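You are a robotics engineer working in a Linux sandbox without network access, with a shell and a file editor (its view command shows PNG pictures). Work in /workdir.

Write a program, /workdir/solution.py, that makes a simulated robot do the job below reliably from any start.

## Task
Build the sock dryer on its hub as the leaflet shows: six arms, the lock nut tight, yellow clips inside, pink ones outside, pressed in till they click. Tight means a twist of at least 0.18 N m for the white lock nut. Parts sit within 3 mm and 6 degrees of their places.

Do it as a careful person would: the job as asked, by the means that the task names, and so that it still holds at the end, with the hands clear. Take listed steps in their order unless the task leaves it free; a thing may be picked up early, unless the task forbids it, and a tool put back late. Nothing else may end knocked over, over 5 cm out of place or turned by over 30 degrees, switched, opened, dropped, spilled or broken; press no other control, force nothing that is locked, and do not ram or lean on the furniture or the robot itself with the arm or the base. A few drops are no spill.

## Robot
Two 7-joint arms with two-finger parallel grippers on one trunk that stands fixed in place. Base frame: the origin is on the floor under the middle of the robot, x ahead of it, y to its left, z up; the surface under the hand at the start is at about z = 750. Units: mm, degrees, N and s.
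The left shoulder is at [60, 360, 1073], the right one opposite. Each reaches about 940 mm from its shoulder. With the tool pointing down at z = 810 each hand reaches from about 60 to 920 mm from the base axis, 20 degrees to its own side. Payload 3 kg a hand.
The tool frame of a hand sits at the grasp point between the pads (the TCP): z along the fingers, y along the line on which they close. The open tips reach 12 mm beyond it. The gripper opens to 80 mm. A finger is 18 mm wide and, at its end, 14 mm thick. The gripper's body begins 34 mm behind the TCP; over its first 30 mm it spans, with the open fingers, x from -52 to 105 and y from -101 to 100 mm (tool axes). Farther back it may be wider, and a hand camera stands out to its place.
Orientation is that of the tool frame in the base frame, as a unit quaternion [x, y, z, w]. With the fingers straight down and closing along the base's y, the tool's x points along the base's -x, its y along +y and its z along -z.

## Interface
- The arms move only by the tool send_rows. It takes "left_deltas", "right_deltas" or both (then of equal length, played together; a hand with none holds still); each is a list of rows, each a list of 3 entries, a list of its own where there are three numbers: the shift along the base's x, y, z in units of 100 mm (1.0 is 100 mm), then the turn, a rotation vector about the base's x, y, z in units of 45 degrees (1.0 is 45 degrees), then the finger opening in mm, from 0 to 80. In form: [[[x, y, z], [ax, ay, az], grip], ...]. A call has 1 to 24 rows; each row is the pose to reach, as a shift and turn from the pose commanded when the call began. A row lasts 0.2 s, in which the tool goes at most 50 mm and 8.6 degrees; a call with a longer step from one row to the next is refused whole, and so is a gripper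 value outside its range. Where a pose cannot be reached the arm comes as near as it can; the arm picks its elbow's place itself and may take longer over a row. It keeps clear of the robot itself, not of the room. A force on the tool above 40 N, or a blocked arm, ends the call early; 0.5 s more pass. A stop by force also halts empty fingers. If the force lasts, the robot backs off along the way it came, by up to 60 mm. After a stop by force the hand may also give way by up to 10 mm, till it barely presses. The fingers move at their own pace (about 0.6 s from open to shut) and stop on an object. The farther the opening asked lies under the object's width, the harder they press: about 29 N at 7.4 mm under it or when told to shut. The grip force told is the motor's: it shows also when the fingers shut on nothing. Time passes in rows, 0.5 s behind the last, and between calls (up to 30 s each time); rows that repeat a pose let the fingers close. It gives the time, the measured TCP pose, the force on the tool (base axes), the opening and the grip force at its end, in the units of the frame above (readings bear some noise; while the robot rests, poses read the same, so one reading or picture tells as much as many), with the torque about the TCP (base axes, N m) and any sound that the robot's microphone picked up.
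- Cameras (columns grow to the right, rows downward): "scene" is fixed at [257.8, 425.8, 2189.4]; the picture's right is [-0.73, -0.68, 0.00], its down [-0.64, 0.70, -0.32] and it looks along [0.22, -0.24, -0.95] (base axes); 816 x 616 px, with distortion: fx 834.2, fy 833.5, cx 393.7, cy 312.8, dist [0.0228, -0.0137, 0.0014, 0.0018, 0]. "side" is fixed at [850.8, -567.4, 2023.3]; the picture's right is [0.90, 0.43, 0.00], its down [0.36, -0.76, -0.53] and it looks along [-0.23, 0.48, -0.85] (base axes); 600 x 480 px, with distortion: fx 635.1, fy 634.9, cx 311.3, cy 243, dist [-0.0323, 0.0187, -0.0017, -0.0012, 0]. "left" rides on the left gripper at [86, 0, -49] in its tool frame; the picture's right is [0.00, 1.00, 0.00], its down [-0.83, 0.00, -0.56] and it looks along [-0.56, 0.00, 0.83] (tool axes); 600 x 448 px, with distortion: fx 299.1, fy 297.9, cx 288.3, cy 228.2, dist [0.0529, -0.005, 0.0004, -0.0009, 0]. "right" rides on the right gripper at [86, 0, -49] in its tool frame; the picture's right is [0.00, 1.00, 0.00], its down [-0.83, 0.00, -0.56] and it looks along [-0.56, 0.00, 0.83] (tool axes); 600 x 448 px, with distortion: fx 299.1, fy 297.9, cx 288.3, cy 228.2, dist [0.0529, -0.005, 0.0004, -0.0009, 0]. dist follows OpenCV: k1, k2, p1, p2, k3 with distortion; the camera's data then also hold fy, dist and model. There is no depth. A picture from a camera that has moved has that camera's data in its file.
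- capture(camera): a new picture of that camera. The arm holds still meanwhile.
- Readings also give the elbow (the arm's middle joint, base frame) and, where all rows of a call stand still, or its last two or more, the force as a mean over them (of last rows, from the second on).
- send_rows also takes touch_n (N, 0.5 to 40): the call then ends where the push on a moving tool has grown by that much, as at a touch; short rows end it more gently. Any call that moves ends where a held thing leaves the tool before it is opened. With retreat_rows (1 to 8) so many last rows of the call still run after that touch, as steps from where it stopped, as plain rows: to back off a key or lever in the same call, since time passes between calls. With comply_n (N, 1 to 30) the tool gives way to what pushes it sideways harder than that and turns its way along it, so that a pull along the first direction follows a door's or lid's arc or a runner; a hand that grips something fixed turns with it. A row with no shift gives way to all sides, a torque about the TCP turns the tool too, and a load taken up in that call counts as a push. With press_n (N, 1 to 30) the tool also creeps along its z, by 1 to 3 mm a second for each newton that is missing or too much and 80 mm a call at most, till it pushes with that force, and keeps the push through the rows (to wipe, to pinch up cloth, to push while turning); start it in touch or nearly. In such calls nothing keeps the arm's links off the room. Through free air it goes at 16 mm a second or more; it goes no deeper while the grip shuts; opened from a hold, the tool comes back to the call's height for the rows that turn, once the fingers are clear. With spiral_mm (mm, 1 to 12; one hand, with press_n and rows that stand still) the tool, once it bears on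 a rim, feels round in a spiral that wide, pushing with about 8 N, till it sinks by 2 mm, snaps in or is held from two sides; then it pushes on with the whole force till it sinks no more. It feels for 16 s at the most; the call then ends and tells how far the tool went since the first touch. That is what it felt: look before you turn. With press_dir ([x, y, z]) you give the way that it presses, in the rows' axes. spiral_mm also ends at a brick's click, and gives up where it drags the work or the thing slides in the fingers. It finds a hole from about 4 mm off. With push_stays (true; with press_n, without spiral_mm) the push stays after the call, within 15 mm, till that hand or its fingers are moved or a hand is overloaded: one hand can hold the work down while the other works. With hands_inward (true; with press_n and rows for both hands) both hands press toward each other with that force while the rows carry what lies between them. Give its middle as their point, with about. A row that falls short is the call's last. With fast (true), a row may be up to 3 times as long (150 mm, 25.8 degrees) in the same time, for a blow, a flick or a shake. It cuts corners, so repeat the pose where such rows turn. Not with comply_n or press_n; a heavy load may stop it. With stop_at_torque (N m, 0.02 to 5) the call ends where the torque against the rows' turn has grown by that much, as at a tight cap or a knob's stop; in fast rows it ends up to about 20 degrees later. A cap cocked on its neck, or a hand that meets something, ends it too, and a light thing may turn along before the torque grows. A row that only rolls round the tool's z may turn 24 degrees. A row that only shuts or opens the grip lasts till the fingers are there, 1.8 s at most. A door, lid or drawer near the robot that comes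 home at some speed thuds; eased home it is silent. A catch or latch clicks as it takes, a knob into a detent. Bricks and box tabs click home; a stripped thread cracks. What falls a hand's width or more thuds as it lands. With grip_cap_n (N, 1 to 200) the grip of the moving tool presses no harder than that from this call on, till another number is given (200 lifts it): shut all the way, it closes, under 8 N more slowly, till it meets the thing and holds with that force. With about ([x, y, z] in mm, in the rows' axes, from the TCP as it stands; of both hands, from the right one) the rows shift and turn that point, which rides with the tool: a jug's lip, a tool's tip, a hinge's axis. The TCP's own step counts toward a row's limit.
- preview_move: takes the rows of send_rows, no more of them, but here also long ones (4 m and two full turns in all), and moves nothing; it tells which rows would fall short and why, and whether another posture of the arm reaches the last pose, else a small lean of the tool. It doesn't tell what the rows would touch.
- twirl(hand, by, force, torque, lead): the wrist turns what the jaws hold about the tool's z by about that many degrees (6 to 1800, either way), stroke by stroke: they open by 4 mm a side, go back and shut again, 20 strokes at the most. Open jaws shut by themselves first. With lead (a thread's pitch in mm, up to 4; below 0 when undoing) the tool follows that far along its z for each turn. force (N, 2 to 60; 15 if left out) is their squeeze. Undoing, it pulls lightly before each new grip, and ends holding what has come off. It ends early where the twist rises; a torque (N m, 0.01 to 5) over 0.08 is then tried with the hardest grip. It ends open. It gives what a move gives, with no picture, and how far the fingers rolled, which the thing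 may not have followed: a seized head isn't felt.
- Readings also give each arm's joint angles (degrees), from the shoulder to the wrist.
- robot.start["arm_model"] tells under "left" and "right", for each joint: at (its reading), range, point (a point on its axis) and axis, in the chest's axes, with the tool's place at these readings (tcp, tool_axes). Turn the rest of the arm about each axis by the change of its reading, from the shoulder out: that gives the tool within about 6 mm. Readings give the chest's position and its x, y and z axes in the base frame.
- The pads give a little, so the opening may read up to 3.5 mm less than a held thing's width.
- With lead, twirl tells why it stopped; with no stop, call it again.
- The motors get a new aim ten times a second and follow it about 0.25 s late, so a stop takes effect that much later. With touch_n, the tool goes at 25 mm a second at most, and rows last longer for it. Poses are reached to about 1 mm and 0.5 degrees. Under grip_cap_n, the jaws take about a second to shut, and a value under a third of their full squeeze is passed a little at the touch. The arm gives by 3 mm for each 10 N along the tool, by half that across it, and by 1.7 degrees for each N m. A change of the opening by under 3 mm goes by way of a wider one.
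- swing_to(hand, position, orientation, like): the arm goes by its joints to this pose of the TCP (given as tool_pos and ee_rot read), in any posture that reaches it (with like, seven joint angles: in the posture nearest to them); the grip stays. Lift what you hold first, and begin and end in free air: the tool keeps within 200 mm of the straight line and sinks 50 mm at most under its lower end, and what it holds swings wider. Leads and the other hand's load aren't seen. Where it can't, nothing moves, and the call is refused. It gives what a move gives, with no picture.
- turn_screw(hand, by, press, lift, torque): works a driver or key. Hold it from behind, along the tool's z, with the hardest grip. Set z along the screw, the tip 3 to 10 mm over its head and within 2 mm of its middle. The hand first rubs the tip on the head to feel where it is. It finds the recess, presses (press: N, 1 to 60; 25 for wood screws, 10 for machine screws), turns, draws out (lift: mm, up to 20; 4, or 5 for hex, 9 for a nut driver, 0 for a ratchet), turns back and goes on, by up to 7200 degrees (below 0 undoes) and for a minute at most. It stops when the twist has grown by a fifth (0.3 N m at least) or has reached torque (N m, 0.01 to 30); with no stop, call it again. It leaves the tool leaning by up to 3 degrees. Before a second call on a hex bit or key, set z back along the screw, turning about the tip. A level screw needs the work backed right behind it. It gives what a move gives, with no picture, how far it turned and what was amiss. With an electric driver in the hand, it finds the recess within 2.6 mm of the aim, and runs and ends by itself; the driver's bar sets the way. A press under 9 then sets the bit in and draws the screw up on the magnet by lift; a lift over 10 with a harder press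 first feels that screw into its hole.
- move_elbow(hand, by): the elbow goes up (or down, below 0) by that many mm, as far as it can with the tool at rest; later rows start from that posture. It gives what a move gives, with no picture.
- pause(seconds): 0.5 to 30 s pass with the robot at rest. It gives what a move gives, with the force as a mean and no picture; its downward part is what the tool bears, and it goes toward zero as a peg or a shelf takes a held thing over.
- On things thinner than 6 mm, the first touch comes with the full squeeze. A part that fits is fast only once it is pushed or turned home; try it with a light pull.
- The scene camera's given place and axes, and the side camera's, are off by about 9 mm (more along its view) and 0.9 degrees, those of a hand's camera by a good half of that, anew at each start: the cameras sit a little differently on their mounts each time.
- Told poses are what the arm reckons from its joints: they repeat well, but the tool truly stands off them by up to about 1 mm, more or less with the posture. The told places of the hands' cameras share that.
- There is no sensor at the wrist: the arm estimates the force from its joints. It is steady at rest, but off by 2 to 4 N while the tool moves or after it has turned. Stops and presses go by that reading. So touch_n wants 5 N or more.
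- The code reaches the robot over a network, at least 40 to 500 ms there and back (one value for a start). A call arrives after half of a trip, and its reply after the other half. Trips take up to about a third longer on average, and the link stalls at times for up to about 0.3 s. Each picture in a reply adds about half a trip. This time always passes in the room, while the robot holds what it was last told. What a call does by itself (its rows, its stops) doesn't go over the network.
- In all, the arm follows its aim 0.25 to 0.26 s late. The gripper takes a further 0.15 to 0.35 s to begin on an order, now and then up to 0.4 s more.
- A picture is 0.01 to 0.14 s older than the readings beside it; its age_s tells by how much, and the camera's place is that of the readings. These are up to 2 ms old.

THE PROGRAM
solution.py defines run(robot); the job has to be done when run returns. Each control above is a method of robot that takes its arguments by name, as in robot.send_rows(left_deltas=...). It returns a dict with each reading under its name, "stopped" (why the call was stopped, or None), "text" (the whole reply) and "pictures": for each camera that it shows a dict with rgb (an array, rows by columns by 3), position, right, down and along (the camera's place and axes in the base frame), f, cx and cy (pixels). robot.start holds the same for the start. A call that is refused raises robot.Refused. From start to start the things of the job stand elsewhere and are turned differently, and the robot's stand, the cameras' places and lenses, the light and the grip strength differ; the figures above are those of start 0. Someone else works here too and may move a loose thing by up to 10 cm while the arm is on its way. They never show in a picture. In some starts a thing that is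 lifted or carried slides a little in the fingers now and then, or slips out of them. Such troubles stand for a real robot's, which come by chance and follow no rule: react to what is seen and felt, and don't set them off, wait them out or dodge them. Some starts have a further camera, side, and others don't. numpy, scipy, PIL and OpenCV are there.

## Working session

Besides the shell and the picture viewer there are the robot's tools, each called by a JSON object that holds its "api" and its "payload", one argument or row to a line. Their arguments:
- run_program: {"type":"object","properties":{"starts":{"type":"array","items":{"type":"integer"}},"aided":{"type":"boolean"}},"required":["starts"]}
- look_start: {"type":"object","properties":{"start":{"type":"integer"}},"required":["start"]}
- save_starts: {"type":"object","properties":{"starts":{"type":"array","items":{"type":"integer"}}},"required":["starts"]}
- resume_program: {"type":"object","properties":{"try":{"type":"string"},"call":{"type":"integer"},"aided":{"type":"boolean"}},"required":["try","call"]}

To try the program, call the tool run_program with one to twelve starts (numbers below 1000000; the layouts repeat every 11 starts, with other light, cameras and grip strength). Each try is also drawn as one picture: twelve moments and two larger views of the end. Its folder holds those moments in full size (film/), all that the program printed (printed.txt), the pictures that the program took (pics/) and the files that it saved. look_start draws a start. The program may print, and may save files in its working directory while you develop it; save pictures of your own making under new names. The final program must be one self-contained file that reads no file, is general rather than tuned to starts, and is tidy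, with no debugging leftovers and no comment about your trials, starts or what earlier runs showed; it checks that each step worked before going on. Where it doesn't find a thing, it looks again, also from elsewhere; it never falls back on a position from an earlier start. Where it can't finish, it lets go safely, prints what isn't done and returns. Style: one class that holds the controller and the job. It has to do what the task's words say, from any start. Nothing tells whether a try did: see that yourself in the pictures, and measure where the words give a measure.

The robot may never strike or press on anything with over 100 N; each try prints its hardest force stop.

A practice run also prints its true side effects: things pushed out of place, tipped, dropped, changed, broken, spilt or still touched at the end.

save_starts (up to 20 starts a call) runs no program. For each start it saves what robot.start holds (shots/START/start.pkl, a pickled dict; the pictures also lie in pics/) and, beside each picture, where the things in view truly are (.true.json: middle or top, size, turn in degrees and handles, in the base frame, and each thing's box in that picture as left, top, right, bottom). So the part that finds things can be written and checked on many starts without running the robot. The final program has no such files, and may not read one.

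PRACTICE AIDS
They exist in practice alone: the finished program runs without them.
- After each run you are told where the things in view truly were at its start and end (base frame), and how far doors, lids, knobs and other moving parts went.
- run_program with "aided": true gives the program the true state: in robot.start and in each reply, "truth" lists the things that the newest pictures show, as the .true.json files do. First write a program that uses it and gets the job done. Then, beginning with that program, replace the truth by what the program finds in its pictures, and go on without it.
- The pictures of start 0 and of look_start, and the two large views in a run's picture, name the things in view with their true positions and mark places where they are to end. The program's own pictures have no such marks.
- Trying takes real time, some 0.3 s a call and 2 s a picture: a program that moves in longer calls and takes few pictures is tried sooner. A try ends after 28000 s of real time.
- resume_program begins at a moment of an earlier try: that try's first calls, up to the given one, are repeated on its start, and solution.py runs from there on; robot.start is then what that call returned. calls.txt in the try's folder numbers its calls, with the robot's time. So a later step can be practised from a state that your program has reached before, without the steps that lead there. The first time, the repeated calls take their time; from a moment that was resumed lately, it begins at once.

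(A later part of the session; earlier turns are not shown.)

{"api": "run_program", "payload": {
  "starts": [92,93,94,95,96,97,98,99,100,101,102,103]
}}

```text
start 92: the program ran to its end; ended at 1815 s after 784 calls; force stops 0; side effects: none; picture: runs/042_start92/film.png
truly, at the start (base frame, mm): teal dryer arm middle [521.0, 190.0, 758.0], turned 88.0 degrees; teal dryer arm middle [698.0, 386.0, 758.0], turned -163.0 degrees; teal dryer arm middle [541.0, 327.0, 758.0], turned -43.0 degrees; teal dryer arm middle [718.0, 236.0, 758.0], turned 37.0 degrees; teal dryer arm middle [540.0, 437.0, 758.0], turned 13.0 degrees; teal dryer arm middle [833.0, 381.0, 758.0], turned 106.0 degrees; yellow swivel clip middle [542.0, -185.0, 788.0], turned 0.0 degrees; yellow swivel clip middle [554.0, -228.0, 788.0], turned 11.0 degrees; yellow swivel clip middle [565.0, -272.0, 788.0], turned 22.0 degrees; yellow swivel clip middle [587.0, -173.0, 788.0], turned 3.0 degrees; yellow swivel clip middle [598.0, -217.0, 788.0], turned 14.0 degrees; yellow swivel clip middle [610.0, -260.0, 788.0], turned 25.0 degrees; pink swivel clip middle [670.0, -155.0, 788.0], turned -11.0 degrees; pink swivel clip middle [673.0, -200.0, 788.0], turned 0.0 degrees; pink swivel clip middle [676.0, -245.0, 788.0], turned 11.0 degrees; pink swivel clip middle [716.0, -152.0, 788.0], turned -8.0 degrees
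truly, at the end (base frame, mm): teal dryer arm middle [651.0, 172.0, 836.0], turned 137.0 degrees; teal dryer arm middle [743.0, 9.0, 836.0], turned -29.0 degrees; teal dryer arm middle [672.0, -34.0, 836.0], turned -88.0 degrees; teal dryer arm middle [596.0, 90.0, 836.0], turned 152.0 degrees; teal dryer arm middle [742.0, 93.0, 836.0], turned 32.0 degrees; teal dryer arm middle [597.0, 6.0, 836.0], turned -149.0 degrees; yellow swivel clip middle [744.0, 8.0, 867.0], turned -28.0 degrees; yellow swivel clip middle [903.0, -216.0, 759.0], turned -150.0 degrees; yellow swivel clip middle [597.0, 6.0, 867.0], turned 31.0 degrees; yellow swivel clip middle [595.0, 91.0, 867.0], turned -28.0 degrees; yellow swivel clip middle [742.0, 93.0, 867.0], turned 32.0 degrees; yellow swivel clip middle [672.0, -35.0, 867.0], turned 93.0 degrees; pink swivel clip middle [670.0, -155.0, 788.0], turned -11.0 degrees; pink swivel clip middle [673.0, -200.0, 788.0], turned 0.0 degrees; pink swivel clip middle [676.0, -245.0, 788.0], turned 11.0 degrees; pink swivel clip middle [716.0, -152.0, 788.0], turned -8.0 degrees
Not done: 1 x yellow clip not mounted; 6 x pink clip not mounted.
wall 2771 cpu 198

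start 93: the program ran to its end; ended at 936 s after 335 calls; force stops 0; side effects: none; picture: runs/042_start93/film.png
truly, at the start (base frame, mm): teal dryer arm middle [552.0, 142.0, 758.0], turned -78.0 degrees; teal dryer arm middle [586.0, 303.0, 758.0], turned -8.0 degrees; teal dryer arm middle [547.0, 252.0, 758.0], turned 5.0 degrees; teal dryer arm middle [472.0, 150.0, 758.0], turned -107.0 degrees; teal dryer arm middle [747.0, 119.0, 758.0], turned 150.0 degrees; teal dryer arm middle [779.0, 239.0, 758.0], turned 94.0 degrees; yellow swivel clip middle [469.0, -286.0, 788.0], turned -5.0 degrees; yellow swivel clip middle [477.0, -331.0, 788.0], turned 6.0 degrees; yellow swivel clip middle [485.0, -375.0, 788.0], turned 17.0 degrees; yellow swivel clip middle [515.0, -278.0, 788.0], turned -2.0 degrees; yellow swivel clip middle [522.0, -323.0, 788.0], turned 9.0 degrees; yellow swivel clip middle [530.0, -367.0, 788.0], turned 20.0 degrees; pink swivel clip middle [608.0, -315.0, 788.0], turned 7.0 degrees; pink swivel clip middle [625.0, -356.0, 788.0], turned 18.0 degrees; pink swivel clip middle [642.0, -398.0, 788.0], turned 29.0 degrees; pink swivel clip middle [650.0, -297.0, 788.0], turned 10.0 degrees
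truly, at the end (base frame, mm): teal dryer arm middle [621.0, -183.0, 836.0], turned -90.0 degrees; teal dryer arm middle [693.0, -141.0, 836.0], turned -30.0 degrees; teal dryer arm middle [693.0, -57.0, 836.0], turned 30.0 degrees; teal dryer arm middle [548.0, -142.0, 836.0], turned -150.0 degrees; teal dryer arm middle [547.0, -58.0, 836.0], turned 151.0 degrees; teal dryer arm middle [621.0, -16.0, 836.0], turned 90.0 degrees; yellow swivel clip middle [694.0, -142.0, 867.0], turned -30.0 degrees; yellow swivel clip middle [694.0, -57.0, 867.0], turned 30.0 degrees; yellow swivel clip middle [621.0, -15.0, 867.0], turned 90.0 degrees; yellow swivel clip middle [547.0, -58.0, 867.0], turned -30.0 degrees; yellow swivel clip middle [547.0, -142.0, 867.0], turned 31.0 degrees; yellow swivel clip middle [621.0, -184.0, 867.0], turned 91.0 degrees; pink swivel clip middle [621.0, 37.0, 867.0], turned -90.0 degrees; pink swivel clip middle [502.0, -169.0, 867.0], turned 30.0 degrees; pink swivel clip middle [621.0, -236.0, 867.0], turned 91.0 degrees; pink swivel clip middle [739.0, -167.0, 867.0], turned -29.0 degrees
The sock dryer is built.
wall 1363 cpu 98

start 94: the program ran to its end; ended at 912 s after 329 calls; force stops 1, the hardest at 40 N; side effects: none; picture: runs/042_start94/film.png
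truly, at the start (base frame, mm): teal dryer arm middle [583.0, 310.0, 758.0], turned -20.0 degrees; teal dryer arm middle [425.0, 388.0, 758.0], turned 175.0 degrees; teal dryer arm middle [722.0, 124.0, 758.0], turned 36.0 degrees; teal dryer arm middle [483.0, 153.0, 758.0], turned -67.0 degrees; teal dryer arm middle [728.0, 239.0, 758.0], turned 25.0 degrees; teal dryer arm middle [392.0, 152.0, 758.0], turned 111.0 degrees; yellow swivel clip middle [416.0, -311.0, 788.0], turned -26.0 degrees; yellow swivel clip middle [408.0, -355.0, 788.0], turned -15.0 degrees; yellow swivel clip middle [399.0, -399.0, 788.0], turned -4.0 degrees; yellow swivel clip middle [461.0, -320.0, 788.0], turned -23.0 degrees; yellow swivel clip middle [453.0, -364.0, 788.0], turned -12.0 degrees; yellow swivel clip middle [444.0, -408.0, 788.0], turned -1.0 degrees; pink swivel clip middle [638.0, -314.0, 788.0], turned 0.0 degrees; pink swivel clip middle [650.0, -357.0, 788.0], turned 11.0 degrees; pink swivel clip middle [662.0, -401.0, 788.0], turned 22.0 degrees; pink swivel clip middle [683.0, -302.0, 788.0], turned 3.0 degrees
truly, at the end (base frame, mm): teal dryer arm middle [570.0, -134.0, 836.0], turned -90.0 degrees; teal dryer arm middle [497.0, -7.0, 836.0], turned 150.0 degrees; teal dryer arm middle [643.0, -8.0, 836.0], turned 30.0 degrees; teal dryer arm middle [497.0, -91.0, 836.0], turned -150.0 degrees; teal dryer arm middle [643.0, -93.0, 836.0], turned -31.0 degrees; teal dryer arm middle [571.0, 34.0, 836.0], turned 89.0 degrees; yellow swivel clip middle [643.0, -93.0, 867.0], turned -31.0 degrees; yellow swivel clip middle [496.0, -92.0, 867.0], turned 30.0 degrees; yellow swivel clip middle [571.0, 35.0, 867.0], turned 90.0 degrees; yellow swivel clip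 middle [497.0, -7.0, 867.0], turned -30.0 degrees; yellow swivel clip middle [644.0, -8.0, 867.0], turned 30.0 degrees; yellow swivel clip middle [570.0, -135.0, 867.0], turned 90.0 degrees; pink swivel clip middle [452.0, 19.0, 867.0], turned -30.0 degrees; pink swivel clip middle [689.0, 18.0, 867.0], turned 30.0 degrees; pink swivel clip middle [688.0, -119.0, 867.0], turned 150.0 degrees; pink swivel clip middle [451.0, -118.0, 867.0], turned 29.0 degrees
The sock dryer is built.
wall 1350 cpu 89

start 95: the program ran to its end; ended at 172 s after 80 calls; force stops 19, the hardest at 55 N; side effects: none; picture: runs/042_start95/film.png
truly, at the start (base frame, mm): teal dryer arm middle [226.0, 202.0, 758.0], turned 129.0 degrees; teal dryer arm middle [371.0, 269.0, 758.0], turned -73.0 degrees; teal dryer arm middle [326.0, 410.0, 758.0], turned 45.0 degrees; teal dryer arm middle [576.0, 295.0, 758.0], turned 9.0 degrees; teal dryer arm middle [580.0, 147.0, 758.0], turned -85.0 degrees; teal dryer arm middle [569.0, 375.0, 758.0], turned 7.0 degrees; yellow swivel clip middle [291.0, -217.0, 788.0], turned -5.0 degrees; yellow swivel clip middle [299.0, -262.0, 788.0], turned 6.0 degrees; yellow swivel clip middle [306.0, -306.0, 788.0], turned 17.0 degrees; yellow swivel clip middle [337.0, -210.0, 788.0], turned -2.0 degrees; yellow swivel clip middle [344.0, -254.0, 788.0], turned 9.0 degrees; yellow swivel clip middle [352.0, -299.0, 788.0], turned 20.0 degrees; pink swivel clip middle [461.0, -166.0, 788.0], turned -22.0 degrees; pink swivel clip middle [456.0, -211.0, 788.0], turned -11.0 degrees; pink swivel clip middle [450.0, -255.0, 788.0], turned 0.0 degrees; pink swivel clip middle [507.0, -171.0, 788.0], turned -19.0 degrees
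truly, at the end (base frame, mm): teal dryer arm middle [216.0, 216.0, 758.0], turned 130.0 degrees; teal dryer arm middle [371.0, 269.0, 758.0], turned -73.0 degrees; teal dryer arm middle [326.0, 410.0, 758.0], turned 45.0 degrees; teal dryer arm middle [576.0, 295.0, 758.0], turned 9.0 degrees; teal dryer arm middle [580.0, 147.0, 758.0], turned -85.0 degrees; teal dryer arm middle [569.0, 375.0, 758.0], turned 7.0 degrees; yellow swivel clip middle [291.0, -217.0, 788.0], turned -5.0 degrees; yellow swivel clip middle [299.0, -262.0, 788.0], turned 6.0 degrees; yellow swivel clip middle [306.0, -306.0, 788.0], turned 17.0 degrees; yellow swivel clip middle [337.0, -210.0, 788.0], turned -2.0 degrees; yellow swivel clip middle [344.0, -254.0, 788.0], turned 9.0 degrees; yellow swivel clip middle [352.0, -299.0, 788.0], turned 20.0 degrees; pink swivel clip middle [461.0, -166.0, 788.0], turned -22.0 degrees; pink swivel clip middle [456.0, -211.0, 788.0], turned -11.0 degrees; pink swivel clip middle [450.0, -255.0, 788.0], turned 0.0 degrees; pink swivel clip middle [507.0, -171.0, 788.0], turned -19.0 degrees
Not done: 6 x arm not mounted; 1 x lock nut not mounted; 6 x yellow clip not mounted; 6 x pink clip not mounted; the lock nut is not tight.
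wall 245 cpu 19

start 96: the program ran to its end; ended at 1012 s after 366 calls; force stops 1, the hardest at 40 N; side effects: none; picture: runs/042_start96/film.png
truly, at the start (base frame, mm): teal dryer arm middle [518.0, 188.0, 758.0], turned -95.0 degrees; teal dryer arm middle [594.0, 60.0, 758.0], turned -99.0 degrees; teal dryer arm middle [537.0, -84.0, 758.0], turned -99.0 degrees; teal dryer arm middle [697.0, 117.0, 758.0], turned -52.0 degrees; teal dryer arm middle [689.0, 286.0, 758.0], turned 21.0 degrees; teal dryer arm middle [812.0, 208.0, 758.0], turned 96.0 degrees; yellow swivel clip middle [557.0, -357.0, 788.0], turned 20.0 degrees; yellow swivel clip middle [582.0, -394.0, 788.0], turned 31.0 degrees; yellow swivel clip middle [608.0, -431.0, 788.0], turned 42.0 degrees; yellow swivel clip middle [595.0, -331.0, 788.0], turned 23.0 degrees; yellow swivel clip middle [620.0, -368.0, 788.0], turned 34.0 degrees; yellow swivel clip middle [646.0, -405.0, 788.0], turned 45.0 degrees; pink swivel clip middle [762.0, -309.0, 788.0], turned 0.0 degrees; pink swivel clip middle [774.0, -352.0, 788.0], turned 11.0 degrees; pink swivel clip middle [785.0, -396.0, 788.0], turned 22.0 degrees; pink swivel clip middle [807.0, -297.0, 788.0], turned 3.0 degrees
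truly, at the end (base frame, mm): teal dryer arm middle [720.0, -184.0, 836.0], turned -90.0 degrees; teal dryer arm middle [794.0, -142.0, 836.0], turned -30.0 degrees; teal dryer arm middle [793.0, -58.0, 836.0], turned 30.0 degrees; teal dryer arm middle [647.0, -142.0, 836.0], turned -150.0 degrees; teal dryer arm middle [648.0, -57.0, 836.0], turned 149.0 degrees; teal dryer arm middle [720.0, -15.0, 836.0], turned 90.0 degrees; yellow swivel clip middle [646.0, -142.0, 867.0], turned 30.0 degrees; yellow swivel clip middle [720.0, -185.0, 867.0], turned 90.0 degrees; yellow swivel clip middle [647.0, -57.0, 867.0], turned 150.0 degrees; yellow swivel clip middle [794.0, -142.0, 867.0], turned -30.0 degrees; yellow swivel clip middle [794.0, -58.0, 867.0], turned 29.0 degrees; yellow swivel clip middle [720.0, -14.0, 867.0], turned 91.0 degrees; pink swivel clip middle [720.0, -237.0, 867.0], turned 90.0 degrees; pink swivel clip middle [840.0, -168.0, 867.0], turned 150.0 degrees; pink swivel clip middle [720.0, 38.0, 867.0], turned 90.0 degrees; pink swivel clip middle [603.0, -30.0, 867.0], turned -31.0 degrees
The sock dryer is built.
wall 1472 cpu 115

start 97: the program ran to its end; ended at 909 s after 360 calls; force stops 0; side effects: none; picture: runs/042_start97/film.png
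truly, at the start (base frame, mm): teal dryer arm middle [588.0, 174.0, 758.0], turned -105.0 degrees; teal dryer arm middle [439.0, -106.0, 758.0], turned -106.0 degrees; teal dryer arm middle [478.0, 201.0, 758.0], turned -126.0 degrees; teal dryer arm middle [819.0, 361.0, 758.0], turned -121.0 degrees; teal dryer arm middle [764.0, 155.0, 758.0], turned -86.0 degrees; teal dryer arm middle [567.0, 345.0, 758.0], turned 158.0 degrees; yellow swivel clip middle [474.0, -228.0, 788.0], turned -10.0 degrees; yellow swivel clip middle [478.0, -273.0, 788.0], turned 1.0 degrees; yellow swivel clip middle [482.0, -318.0, 788.0], turned 12.0 degrees; yellow swivel clip middle [520.0, -224.0, 788.0], turned -7.0 degrees; yellow swivel clip middle [524.0, -269.0, 788.0], turned 4.0 degrees; yellow swivel clip middle [528.0, -313.0, 788.0], turned 15.0 degrees; pink swivel clip middle [674.0, -300.0, 788.0], turned 5.0 degrees; pink swivel clip middle [689.0, -343.0, 788.0], turned 16.0 degrees; pink swivel clip middle [704.0, -385.0, 788.0], turned 27.0 degrees; pink swivel clip middle [717.0, -285.0, 788.0], turned 8.0 degrees
truly, at the end (base frame, mm): teal dryer arm middle [548.0, -93.0, 836.0], turned -149.0 degrees; teal dryer arm middle [693.0, -7.0, 836.0], turned 31.0 degrees; teal dryer arm middle [694.0, -92.0, 836.0], turned -29.0 degrees; teal dryer arm middle [547.0, -8.0, 836.0], turned 150.0 degrees; teal dryer arm middle [621.0, -134.0, 836.0], turned -89.0 degrees; teal dryer arm middle [620.0, 34.0, 836.0], turned 91.0 degrees; yellow swivel clip middle [694.0, -92.0, 867.0], turned -30.0 degrees; yellow swivel clip middle [547.0, -93.0, 867.0], turned 31.0 degrees; yellow swivel clip middle [621.0, -135.0, 867.0], turned 91.0 degrees; yellow swivel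 clip middle [546.0, -8.0, 867.0], turned -30.0 degrees; yellow swivel clip middle [694.0, -7.0, 867.0], turned 31.0 degrees; yellow swivel clip middle [620.0, 35.0, 867.0], turned 90.0 degrees; pink swivel clip middle [502.0, -120.0, 867.0], turned 30.0 degrees; pink swivel clip middle [740.0, -118.0, 867.0], turned 150.0 degrees; pink swivel clip middle [622.0, -187.0, 867.0], turned 90.0 degrees; pink swivel clip middle [501.0, 18.0, 867.0], turned -31.0 degrees
The sock dryer is built.
wall 1404 cpu 129

start 98: the program ran to its end; ended at 806 s after 299 calls; force stops 0; side effects: none; picture: runs/042_start98/film.png
truly, at the start (base frame, mm): teal dryer arm middle [618.0, 187.0, 758.0], turned -177.0 degrees; teal dryer arm middle [907.0, 218.0, 758.0], turned 12.0 degrees; teal dryer arm middle [558.0, 292.0, 758.0], turned -54.0 degrees; teal dryer arm middle [776.0, 160.0, 758.0], turned -176.0 degrees; teal dryer arm middle [703.0, 245.0, 758.0], turned -3.0 degrees; teal dryer arm middle [774.0, 337.0, 758.0], turned 60.0 degrees; yellow swivel clip middle [536.0, -197.0, 788.0], turned -20.0 degrees; yellow swivel clip middle [532.0, -242.0, 788.0], turned -9.0 degrees; yellow swivel clip middle [528.0, -287.0, 788.0], turned 2.0 degrees; yellow swivel clip middle [582.0, -202.0, 788.0], turned -17.0 degrees; yellow swivel clip middle [578.0, -246.0, 788.0], turned -6.0 degrees; yellow swivel clip middle [574.0, -291.0, 788.0], turned 5.0 degrees; pink swivel clip middle [793.0, -293.0, 788.0], turned -28.0 degrees; pink swivel clip middle [782.0, -337.0, 788.0], turned -17.0 degrees; pink swivel clip middle [772.0, -380.0, 788.0], turned -6.0 degrees; pink swivel clip middle [838.0, -304.0, 788.0], turned -25.0 degrees
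truly, at the end (base frame, mm): teal dryer arm middle [743.0, -93.0, 836.0], turned -30.0 degrees; teal dryer arm middle [670.0, 33.0, 836.0], turned 91.0 degrees; teal dryer arm middle [598.0, -93.0, 836.0], turned -150.0 degrees; teal dryer arm middle [598.0, -9.0, 836.0], turned 150.0 degrees; teal dryer arm middle [671.0, -135.0, 836.0], turned -90.0 degrees; teal dryer arm middle [743.0, -9.0, 836.0], turned 30.0 degrees; yellow swivel clip middle [744.0, -93.0, 867.0], turned -30.0 degrees; yellow swivel clip middle [597.0, -9.0, 867.0], turned -30.0 degrees; yellow swivel clip middle [671.0, -135.0, 867.0], turned 91.0 degrees; yellow swivel clip middle [597.0, -93.0, 867.0], turned 30.0 degrees; yellow swivel clip middle [744.0, -8.0, 867.0], turned 30.0 degrees; yellow swivel clip middle [670.0, 34.0, 867.0], turned 90.0 degrees; pink swivel clip middle [552.0, 17.0, 867.0], turned -30.0 degrees; pink swivel clip middle [670.0, 86.0, 867.0], turned 90.0 degrees; pink swivel clip middle [789.0, -119.0, 867.0], turned 150.0 degrees; pink swivel clip middle [789.0, 18.0, 867.0], turned 29.0 degrees
The sock dryer is built.
wall 1204 cpu 85

start 99: the program ran to its end; ended at 1045 s after 442 calls; force stops 0; side effects: none; picture: runs/042_start99/film.png
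truly, at the start (base frame, mm): teal dryer arm middle [839.0, 180.0, 758.0], turned -88.0 degrees; teal dryer arm middle [680.0, 341.0, 758.0], turned -8.0 degrees; teal dryer arm middle [598.0, 502.0, 758.0], turned -49.0 degrees; teal dryer arm middle [816.0, 316.0, 758.0], turned -136.0 degrees; teal dryer arm middle [499.0, 416.0, 758.0], turned -69.0 degrees; teal dryer arm middle [829.0, 517.0, 758.0], turned 6.0 degrees; yellow swivel clip middle [546.0, -173.0, 788.0], turned -22.0 degrees; yellow swivel clip middle [540.0, -218.0, 788.0], turned -11.0 degrees; yellow swivel clip middle [535.0, -262.0, 788.0], turned 0.0 degrees; yellow swivel clip middle [591.0, -179.0, 788.0], turned -19.0 degrees; yellow swivel clip middle [586.0, -223.0, 788.0], turned -8.0 degrees; yellow swivel clip middle [580.0, -268.0, 788.0], turned 3.0 degrees; pink swivel clip middle [733.0, -62.0, 788.0], turned -21.0 degrees; pink swivel clip middle [729.0, -107.0, 788.0], turned -10.0 degrees; pink swivel clip middle [724.0, -151.0, 788.0], turned 1.0 degrees; pink swivel clip middle [779.0, -67.0, 788.0], turned -18.0 degrees
truly, at the end (base frame, mm): teal dryer arm middle [669.0, 184.0, 836.0], turned 90.0 degrees; teal dryer arm middle [743.0, 58.0, 836.0], turned -30.0 degrees; teal dryer arm middle [671.0, 15.0, 836.0], turned -90.0 degrees; teal dryer arm middle [597.0, 141.0, 836.0], turned 151.0 degrees; teal dryer arm middle [597.0, 57.0, 836.0], turned -149.0 degrees; teal dryer arm middle [742.0, 142.0, 836.0], turned 30.0 degrees; yellow swivel clip middle [743.0, 142.0, 867.0], turned 31.0 degrees; yellow swivel clip middle [669.0, 184.0, 867.0], turned 91.0 degrees; yellow swivel clip middle [597.0, 56.0, 867.0], turned 31.0 degrees; yellow swivel clip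 middle [743.0, 58.0, 867.0], turned -29.0 degrees; yellow swivel clip middle [596.0, 141.0, 867.0], turned -30.0 degrees; yellow swivel clip middle [671.0, 15.0, 867.0], turned 90.0 degrees; pink swivel clip middle [551.0, 167.0, 867.0], turned -29.0 degrees; pink swivel clip middle [669.0, 236.0, 867.0], turned -90.0 degrees; pink swivel clip middle [788.0, 169.0, 867.0], turned 30.0 degrees; pink swivel clip middle [789.0, 32.0, 867.0], turned -28.0 degrees
The sock dryer is built.
wall 1531 cpu 130

start 100: the program ran to its end; ended at 728 s after 297 calls; force stops 0; side effects: none; picture: runs/042_start100/film.png
truly, at the start (base frame, mm): teal dryer arm middle [368.0, 258.0, 758.0], turned -160.0 degrees; teal dryer arm middle [422.0, 348.0, 758.0], turned 20.0 degrees; teal dryer arm middle [411.0, 448.0, 758.0], turned 150.0 degrees; teal dryer arm middle [515.0, 320.0, 758.0], turned 92.0 degrees; teal dryer arm middle [655.0, 272.0, 758.0], turned 9.0 degrees; teal dryer arm middle [643.0, 393.0, 758.0], turned 43.0 degrees; yellow swivel clip middle [373.0, -143.0, 788.0], turned 2.0 degrees; yellow swivel clip middle [387.0, -186.0, 788.0], turned 13.0 degrees; yellow swivel clip middle [400.0, -229.0, 788.0], turned 24.0 degrees; yellow swivel clip middle [417.0, -129.0, 788.0], turned 5.0 degrees; yellow swivel clip middle [431.0, -172.0, 788.0], turned 16.0 degrees; yellow swivel clip middle [444.0, -215.0, 788.0], turned 27.0 degrees; pink swivel clip middle [549.0, -216.0, 788.0], turned -3.0 degrees; pink swivel clip middle [558.0, -260.0, 788.0], turned 8.0 degrees; pink swivel clip middle [567.0, -304.0, 788.0], turned 19.0 degrees; pink swivel clip middle [594.0, -207.0, 788.0], turned 0.0 degrees
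truly, at the end (base frame, mm): teal dryer arm middle [447.0, 9.0, 836.0], turned -151.0 degrees; teal dryer arm middle [592.0, 8.0, 836.0], turned -30.0 degrees; teal dryer arm middle [447.0, 93.0, 836.0], turned 149.0 degrees; teal dryer arm middle [519.0, 135.0, 836.0], turned 91.0 degrees; teal dryer arm middle [519.0, -34.0, 836.0], turned -90.0 degrees; teal dryer arm middle [593.0, 92.0, 836.0], turned 30.0 degrees; yellow swivel clip middle [447.0, 94.0, 867.0], turned -30.0 degrees; yellow swivel clip middle [593.0, 93.0, 867.0], turned 30.0 degrees; yellow swivel clip middle [519.0, 136.0, 867.0], turned 91.0 degrees; yellow swivel clip middle [593.0, 8.0, 867.0], turned -30.0 degrees; yellow swivel clip middle [446.0, 9.0, 867.0], turned 29.0 degrees; yellow swivel clip middle [520.0, -34.0, 867.0], turned 90.0 degrees; pink swivel clip middle [401.0, -17.0, 867.0], turned 30.0 degrees; pink swivel clip middle [402.0, 120.0, 867.0], turned 150.0 degrees; pink swivel clip middle [520.0, -86.0, 867.0], turned 90.0 degrees; pink swivel clip middle [639.0, 118.0, 867.0], turned 30.0 degrees
The sock dryer is built.
wall 1128 cpu 70

start 101: the program ran to its end; ended at 905 s after 316 calls; force stops 0; side effects: none; picture: runs/042_start101/film.png
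truly, at the start (base frame, mm): teal dryer arm middle [553.0, 189.0, 758.0], turned 20.0 degrees; teal dryer arm middle [709.0, 163.0, 758.0], turned -169.0 degrees; teal dryer arm middle [606.0, 328.0, 758.0], turned 25.0 degrees; teal dryer arm middle [838.0, 85.0, 758.0], turned -25.0 degrees; teal dryer arm middle [870.0, 232.0, 758.0], turned -56.0 degrees; teal dryer arm middle [778.0, 358.0, 758.0], turned 88.0 degrees; yellow swivel clip middle [523.0, -290.0, 788.0], turned -1.0 degrees; yellow swivel clip middle [534.0, -334.0, 788.0], turned 10.0 degrees; yellow swivel clip middle [544.0, -378.0, 788.0], turned 21.0 degrees; yellow swivel clip middle [567.0, -279.0, 788.0], turned 2.0 degrees; yellow swivel clip middle [578.0, -323.0, 788.0], turned 13.0 degrees; yellow swivel clip middle [589.0, -367.0, 788.0], turned 24.0 degrees; pink swivel clip middle [678.0, -270.0, 788.0], turned -24.0 degrees; pink swivel clip middle [672.0, -314.0, 788.0], turned -13.0 degrees; pink swivel clip middle [665.0, -359.0, 788.0], turned -2.0 degrees; pink swivel clip middle [724.0, -276.0, 788.0], turned -21.0 degrees
truly, at the end (base frame, mm): teal dryer arm middle [743.0, -8.0, 836.0], turned 30.0 degrees; teal dryer arm middle [597.0, -92.0, 836.0], turned -149.0 degrees; teal dryer arm middle [670.0, -134.0, 836.0], turned -90.0 degrees; teal dryer arm middle [597.0, -8.0, 836.0], turned 150.0 degrees; teal dryer arm middle [743.0, -91.0, 836.0], turned -30.0 degrees; teal dryer arm middle [671.0, 34.0, 836.0], turned 89.0 degrees; yellow swivel clip middle [744.0, -92.0, 867.0], turned -30.0 degrees; yellow swivel clip middle [744.0, -7.0, 867.0], turned 30.0 degrees; yellow swivel clip middle [670.0, -135.0, 867.0], turned 91.0 degrees; yellow swivel clip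 middle [596.0, -7.0, 867.0], turned -30.0 degrees; yellow swivel clip middle [596.0, -93.0, 867.0], turned 30.0 degrees; yellow swivel clip middle [671.0, 35.0, 867.0], turned 90.0 degrees; pink swivel clip middle [551.0, 18.0, 867.0], turned -30.0 degrees; pink swivel clip middle [789.0, -118.0, 867.0], turned 150.0 degrees; pink swivel clip middle [671.0, -187.0, 867.0], turned 90.0 degrees; pink swivel clip middle [789.0, 18.0, 867.0], turned 30.0 degrees
The sock dryer is built.
wall 1333 cpu 92

start 102: the program ran to its end; ended at 816 s after 344 calls; force stops 0; side effects: none; picture: runs/042_start102/film.png
truly, at the start (base frame, mm): teal dryer arm middle [706.0, 92.0, 758.0], turned -147.0 degrees; teal dryer arm middle [556.0, 161.0, 758.0], turned -176.0 degrees; teal dryer arm middle [552.0, 248.0, 758.0], turned -167.0 degrees; teal dryer arm middle [767.0, 188.0, 758.0], turned -168.0 degrees; teal dryer arm middle [601.0, 328.0, 758.0], turned -175.0 degrees; teal dryer arm middle [785.0, 308.0, 758.0], turned -34.0 degrees; yellow swivel clip middle [508.0, -249.0, 788.0], turned -14.0 degrees; yellow swivel clip middle [508.0, -294.0, 788.0], turned -3.0 degrees; yellow swivel clip middle [509.0, -339.0, 788.0], turned 8.0 degrees; yellow swivel clip middle [554.0, -248.0, 788.0], turned -11.0 degrees; yellow swivel clip middle [554.0, -293.0, 788.0], turned 0.0 degrees; yellow swivel clip middle [555.0, -338.0, 788.0], turned 11.0 degrees; pink swivel clip middle [654.0, -381.0, 788.0], turned -2.0 degrees; pink swivel clip middle [664.0, -425.0, 788.0], turned 9.0 degrees; pink swivel clip middle [674.0, -469.0, 788.0], turned 20.0 degrees; pink swivel clip middle [699.0, -371.0, 788.0], turned 1.0 degrees
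truly, at the end (base frame, mm): teal dryer arm middle [670.0, -184.0, 836.0], turned -90.0 degrees; teal dryer arm middle [742.0, -143.0, 836.0], turned -30.0 degrees; teal dryer arm middle [597.0, -57.0, 836.0], turned 149.0 degrees; teal dryer arm middle [597.0, -143.0, 836.0], turned -150.0 degrees; teal dryer arm middle [671.0, -16.0, 836.0], turned 89.0 degrees; teal dryer arm middle [743.0, -58.0, 836.0], turned 30.0 degrees; yellow swivel clip middle [743.0, -144.0, 867.0], turned -30.0 degrees; yellow swivel clip middle [744.0, -58.0, 867.0], turned 30.0 degrees; yellow swivel clip middle [671.0, -15.0, 867.0], turned 89.0 degrees; yellow swivel clip middle [597.0, -57.0, 867.0], turned -31.0 degrees; yellow swivel clip middle [596.0, -143.0, 867.0], turned 30.0 degrees; yellow swivel clip middle [670.0, -185.0, 867.0], turned 90.0 degrees; pink swivel clip middle [552.0, -30.0, 867.0], turned -31.0 degrees; pink swivel clip middle [672.0, 37.0, 867.0], turned 89.0 degrees; pink swivel clip middle [788.0, -170.0, 867.0], turned 149.0 degrees; pink swivel clip middle [788.0, -32.0, 867.0], turned 30.0 degrees
The sock dryer is built.
wall 1212 cpu 84

start 103: the program ran to its end; ended at 1008 s after 370 calls; force stops 0; side effects: none; picture: runs/042_start103/film.png
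truly, at the start (base frame, mm): teal dryer arm middle [521.0, 190.0, 758.0], turned 88.0 degrees; teal dryer arm middle [698.0, 386.0, 758.0], turned -163.0 degrees; teal dryer arm middle [541.0, 327.0, 758.0], turned -43.0 degrees; teal dryer arm middle [718.0, 236.0, 758.0], turned 37.0 degrees; teal dryer arm middle [540.0, 437.0, 758.0], turned 13.0 degrees; teal dryer arm middle [833.0, 381.0, 758.0], turned 106.0 degrees; yellow swivel clip middle [542.0, -185.0, 788.0], turned 0.0 degrees; yellow swivel clip middle [554.0, -228.0, 788.0], turned 11.0 degrees; yellow swivel clip middle [565.0, -272.0, 788.0], turned 22.0 degrees; yellow swivel clip middle [587.0, -173.0, 788.0], turned 3.0 degrees; yellow swivel clip middle [598.0, -217.0, 788.0], turned 14.0 degrees; yellow swivel clip middle [610.0, -260.0, 788.0], turned 25.0 degrees; pink swivel clip middle [670.0, -155.0, 788.0], turned -11.0 degrees; pink swivel clip middle [673.0, -200.0, 788.0], turned 0.0 degrees; pink swivel clip middle [676.0, -245.0, 788.0], turned 11.0 degrees; pink swivel clip middle [716.0, -152.0, 788.0], turned -8.0 degrees
truly, at the end (base frame, mm): teal dryer arm middle [598.0, 7.0, 836.0], turned -149.0 degrees; teal dryer arm middle [742.0, 93.0, 836.0], turned 31.0 degrees; teal dryer arm middle [671.0, -34.0, 836.0], turned -89.0 degrees; teal dryer arm middle [669.0, 134.0, 836.0], turned 91.0 degrees; teal dryer arm middle [743.0, 9.0, 836.0], turned -29.0 degrees; teal dryer arm middle [596.0, 92.0, 836.0], turned 151.0 degrees; yellow swivel clip middle [743.0, 94.0, 867.0], turned 30.0 degrees; yellow swivel clip middle [597.0, 7.0, 867.0], turned 31.0 degrees; yellow swivel clip middle [596.0, 92.0, 867.0], turned 151.0 degrees; yellow swivel clip middle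 [743.0, 9.0, 867.0], turned -29.0 degrees; yellow swivel clip middle [669.0, 135.0, 867.0], turned 91.0 degrees; yellow swivel clip middle [671.0, -34.0, 867.0], turned 91.0 degrees; pink swivel clip middle [788.0, 120.0, 867.0], turned 29.0 degrees; pink swivel clip middle [668.0, 187.0, 867.0], turned 91.0 degrees; pink swivel clip middle [672.0, -86.0, 867.0], turned 91.0 degrees; pink swivel clip middle [789.0, -17.0, 867.0], turned -30.0 degrees
The sock dryer is built.
wall 1434 cpu 98
```

```bash
cd /workdir && cat dev/brief.sh; echo ----; cut -c1-200 runs/042_start95/log.txt | head -70; echo; head -40 runs/042_start95/calls.txt | cut -c1-220
```

```text
#!/bin/bash
# brief.sh RUN : the notable lines of a run
for d in "$@"; do echo "== $d"; grep -E "Planning anew|While clear|STAGED|EXAMINED|HAND OVER|LAY DOWN|untangle|SHOVE|STRAIGHTEN|swing|Not done|is built|abort|Traceback|Error|REST|since the first|40 N|crack|elbow|wall|blocked|left the" $d/log.txt | cut -c1-${W:-150} | uniq; done
----
[12 30s] calibrated right 4 [ 86.07   0.12 -49.07 -26.8  -26.81  87.01] [ 0.56  1.12 -0.61] [-6.23 -3.61 -0.62 -0.15 -0.1  -0.04] [420.16  49.55 827.83   0.     0.    29.96] [0.   0.   0.17]
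[14 33s]    found yellow clip [ 291. -217.  766.    0.   -0.   -0.] d 316
[14 33s]    found yellow clip [ 336. -210.  766.    0.    0.    0.] d 332
[14 33s]    found yellow clip [ 343. -255.  766.   -0.   -0.    7.] d 335
[14 33s]    found yellow clip [ 299. -262.  766.   -0.   -0.    3.] d 320
[14 33s]    found yellow clip [ 351. -299.  766.   -0.   -0.   17.] d 344
[14 33s]    found yellow clip [ 306. -306.  766.   -0.   -0.   14.] d 329
[14 33s]    found pink clip [ 450. -256.  766.   -0.   -0.   -3.] d 391
[14 33s]    found pink clip [ 455. -210.  766.    0.   -0.    1.] d 394
[14 33s]    found pink clip [ 500. -216.  766.    0.    0.   -1.] d 424
[14 33s]    found pink clip [ 460. -167.  766.    0.   -0.  -19.] d 402
[14 33s]    found pink clip [ 505. -172.  766.    0.   -0.  -17.] d 431
[16 38s]    found lock nut [ 675. -231.  750.   -0.   -0.   -5.] d 400
[16 38s]    found pink clip [ 496. -261.  766.   -0.    0.    2.] d 291
[17 42s] elbow right [[-25.0, -59.0, -0.0, 142.0, 0.0, 97.0, -25.0], [18.0, -66.0, -21.0, 140.0, -19.0, 103.0, 5.0]] [ 31.81 204.12  36.8 ]
[26 65s] calibrated left 4 [ 85.96   0.02 -48.84 -26.83 -26.77  87.03] [-0.65 -0.23 -0.33] [-0.98 -1.02  1.19 -0.22  0.09  0.22] [419.33  49.56 828.08   0.     0.    30.17] [ 0.83 -0.02 -0.08]
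[28 74s] elbow left [[-2.0, -27.0, 0.0, 161.0, 0.0, 47.0, -152.0], [42.0, -38.0, -47.0, 159.0, -34.0, 55.0, -127.0]] [  -1.47 -149.24   35.14]
[30 76s]    found arm [326. 409. 750.   0.  -0.  45.] d 323
[30 76s]    found arm [372. 267. 750.  -0.  -0. -73.] d 338
[30 76s]    found arm [226. 201. 750.   0.   0. 130.] d 440
[32 80s]    found arm [570. 374. 750.  -0.  -0.   7.] d 310
[32 80s]    found arm [577. 294. 750.  -0.  -0.   9.] d 337
[32 80s]    found arm [580. 144. 750.  -0.  -0. -85.] d 428
[32 80s] jig [420.16  49.55 828.     0.     0.    29.96] leaflet [670.29  61.68 750.     0.    -0.     1.3 ]
[32 80s] PICK arm left [226. 201. 750.   0.   0. 130.] site (26, 0, 11.7) [0. 1. 0.] lean 34 twist 0 cost 65
[34 87s]   hover [ 0.9   1.2   0.61 -0.07  0.    0.1 ] d 139.91 known True
[35 91s]   grip 13.3 33.5 [-1.4 -0.1 -1.7] [-0.6  -0.03  0.87 -0.09  0.07  0.27]
[36 93s]   to seat [347.  93.] cost 65
    [37] send_rows: stopped in row 6 (left hand): the force on the tool passed its limit at 40 N (the readings are from after the stop) | 
Planning anew: the left hand did not get through: stopped in row 6 (left hand): the force on the tool passed its limit at 40 N (the readings are from after the stop); the commanded pose is now the mea
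[38 96s]   to seat [347.  93.] cost 0
    [39] send_rows: stopped in row 6 (left hand): the force on the tool passed its limit at 44 N (the readings are from after the stop) | 
Planning anew: the left hand did not get through: stopped in row 6 (left hand): the force on the tool passed its limit at 44 N (the readings are from after the stop); the commanded pose is now the mea
[40 100s]   to seat [347.  93.] cost 0
    [41] send_rows: stopped in row 6 (left hand): the force on the tool passed its limit at 41 N (the readings are from after the stop) | 
Planning anew: the left hand did not get through: stopped in row 6 (left hand): the force on the tool passed its limit at 41 N (the readings are from after the stop); the commanded pose is now the mea
[42 103s]   to seat [347.  93.] cost 0
    [43] send_rows: stopped in row 6 (left hand): the force on the tool passed its limit at 41 N (the readings are from after the stop) | 
Planning anew: the left hand did not get through: stopped in row 6 (left hand): the force on the tool passed its limit at 41 N (the readings are from after the stop); the commanded pose is now the mea
[44 107s]   to seat [347.  93.] cost 0
    [45] send_rows: stopped in row 7 (left hand): the force on the tool passed its limit at 42 N (the readings are from after the stop) | 
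Planning anew: the left hand did not get through: stopped in row 7 (left hand): the force on the tool passed its limit at 42 N (the readings are from after the stop); the commanded pose is now the mea
[46 110s]   to seat [347.  93.] cost 0
    [47] send_rows: stopped in row 6 (left hand): the force on the tool passed its limit at 55 N (the readings are from after the stop) | 
Planning anew: the left hand did not get through: stopped in row 6 (left hand): the force on the tool passed its limit at 55 N (the readings are from after the stop); the commanded pose is now the mea
[48 114s]   to seat [347.  93.] cost 0
    [49] send_rows: stopped in row 6 (left hand): the force on the tool passed its limit at 41 N (the readings are from after the stop) | 
Planning anew: the left hand did not get through: stopped in row 6 (left hand): the force on the tool passed its limit at 41 N (the readings are from after the stop); the commanded pose is now the mea
[50 117s]   to seat [347.  93.] cost 0
    [51] send_rows: stopped in row 6 (left hand): the force on the tool passed its limit at 40 N (the readings are from after the stop) | 
Planning anew: the left hand did not get through: stopped in row 6 (left hand): the force on the tool passed its limit at 40 N (the readings are from after the stop); the commanded pose is now the mea
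[52 120s]   to seat [347.  93.] cost 0
    [53] send_rows: stopped in row 6 (left hand): the force on the tool passed its limit at 55 N (the readings are from after the stop) | 
Planning anew: the left hand did not get through: stopped in row 6 (left hand): the force on the tool passed its limit at 55 N (the readings are from after the stop); the commanded pose is now the mea
[54 124s]   to seat [347.  93.] cost 0
    [55] send_rows: stopped in row 6 (left hand): the force on the tool passed its limit at 54 N (the readings are from after the stop) | 
Planning anew: the left hand did not get through: stopped in row 6 (left hand): the force on the tool passed its limit at 54 N (the readings are from after the stop); the commanded pose is now the mea
[56 127s]   to seat [347.  93.] cost 0
    [57] send_rows: stopped in row 6 (left hand): the force on the tool passed its limit at 41 N (the readings are from after the stop) | 
Planning anew: the left hand did not get through: stopped in row 6 (left hand): the force on the tool passed its limit at 41 N (the readings are from after the stop); the commanded pose is now the mea
[58 131s]   to seat [347.  93.] cost 0
    [59] send_rows: stopped in row 6 (left hand): the force on the tool passed its limit at 42 N (the readings are from after the stop) | 
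Planning anew: the left hand did not get through: stopped in row 6 (left hand): the force on the tool passed its limit at 42 N (the readings are from after the stop); the commanded pose is now the mea
[60 134s]   to seat [347.  93.] cost 0
    [61] send_rows: stopped in row 6 (left hand): the force on the tool passed its limit at 40 N (the readings are from after the stop) | 
Planning anew: the left hand did not get through: stopped in row 6 (left hand): the force on the tool passed its limit at 40 N (the readings are from after the stop); the commanded pose is now the mea
[62 138s]   to seat [347.  93.] cost 0
    [63] send_rows: stopped in row 6 (left hand): the force on the tool passed its limit at 43 N (the readings are from after the stop) | 
Planning anew: the left hand did not get through: stopped in row 6 (left hand): the force on the tool passed its limit at 43 N (the readings are from after the stop); the commanded pose is now the mea
[64 141s]   to seat [347.  93.] cost 0

1 4.3 s send_rows
2 7.4 s send_rows
3 7.6 s capture
4 14.2 s send_rows
5 14.4 s capture
6 17.9 s send_rows
7 18.1 s capture
8 22.0 s send_rows
9 22.1 s capture
10 28.3 s send_rows
11 29.6 s send_rows
12 29.8 s capture
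13 33.2 s send_rows
14 33.4 s capture
15 38.2 s send_rows
16 38.3 s capture
17 42.1 s send_rows
18 43.7 s move_elbow
19 49.2 s send_rows
20 49.4 s capture
21 53.4 s send_rows
22 53.6 s capture
23 59.4 s send_rows
24 59.5 s capture
25 64.7 s send_rows
26 64.9 s capture
27 71.3 s send_rows
28 74.1 s send_rows
29 75.6 s move_elbow
30 75.7 s capture
31 79.5 s send_rows
32 79.6 s capture
33 87.1 s send_rows
34 87.3 s capture
35 90.9 s send_rows
36 92.8 s send_rows
37 94.7 s send_rows
38 96.1 s send_rows
39 98.0 s send_rows
40 99.5 s send_rows
```

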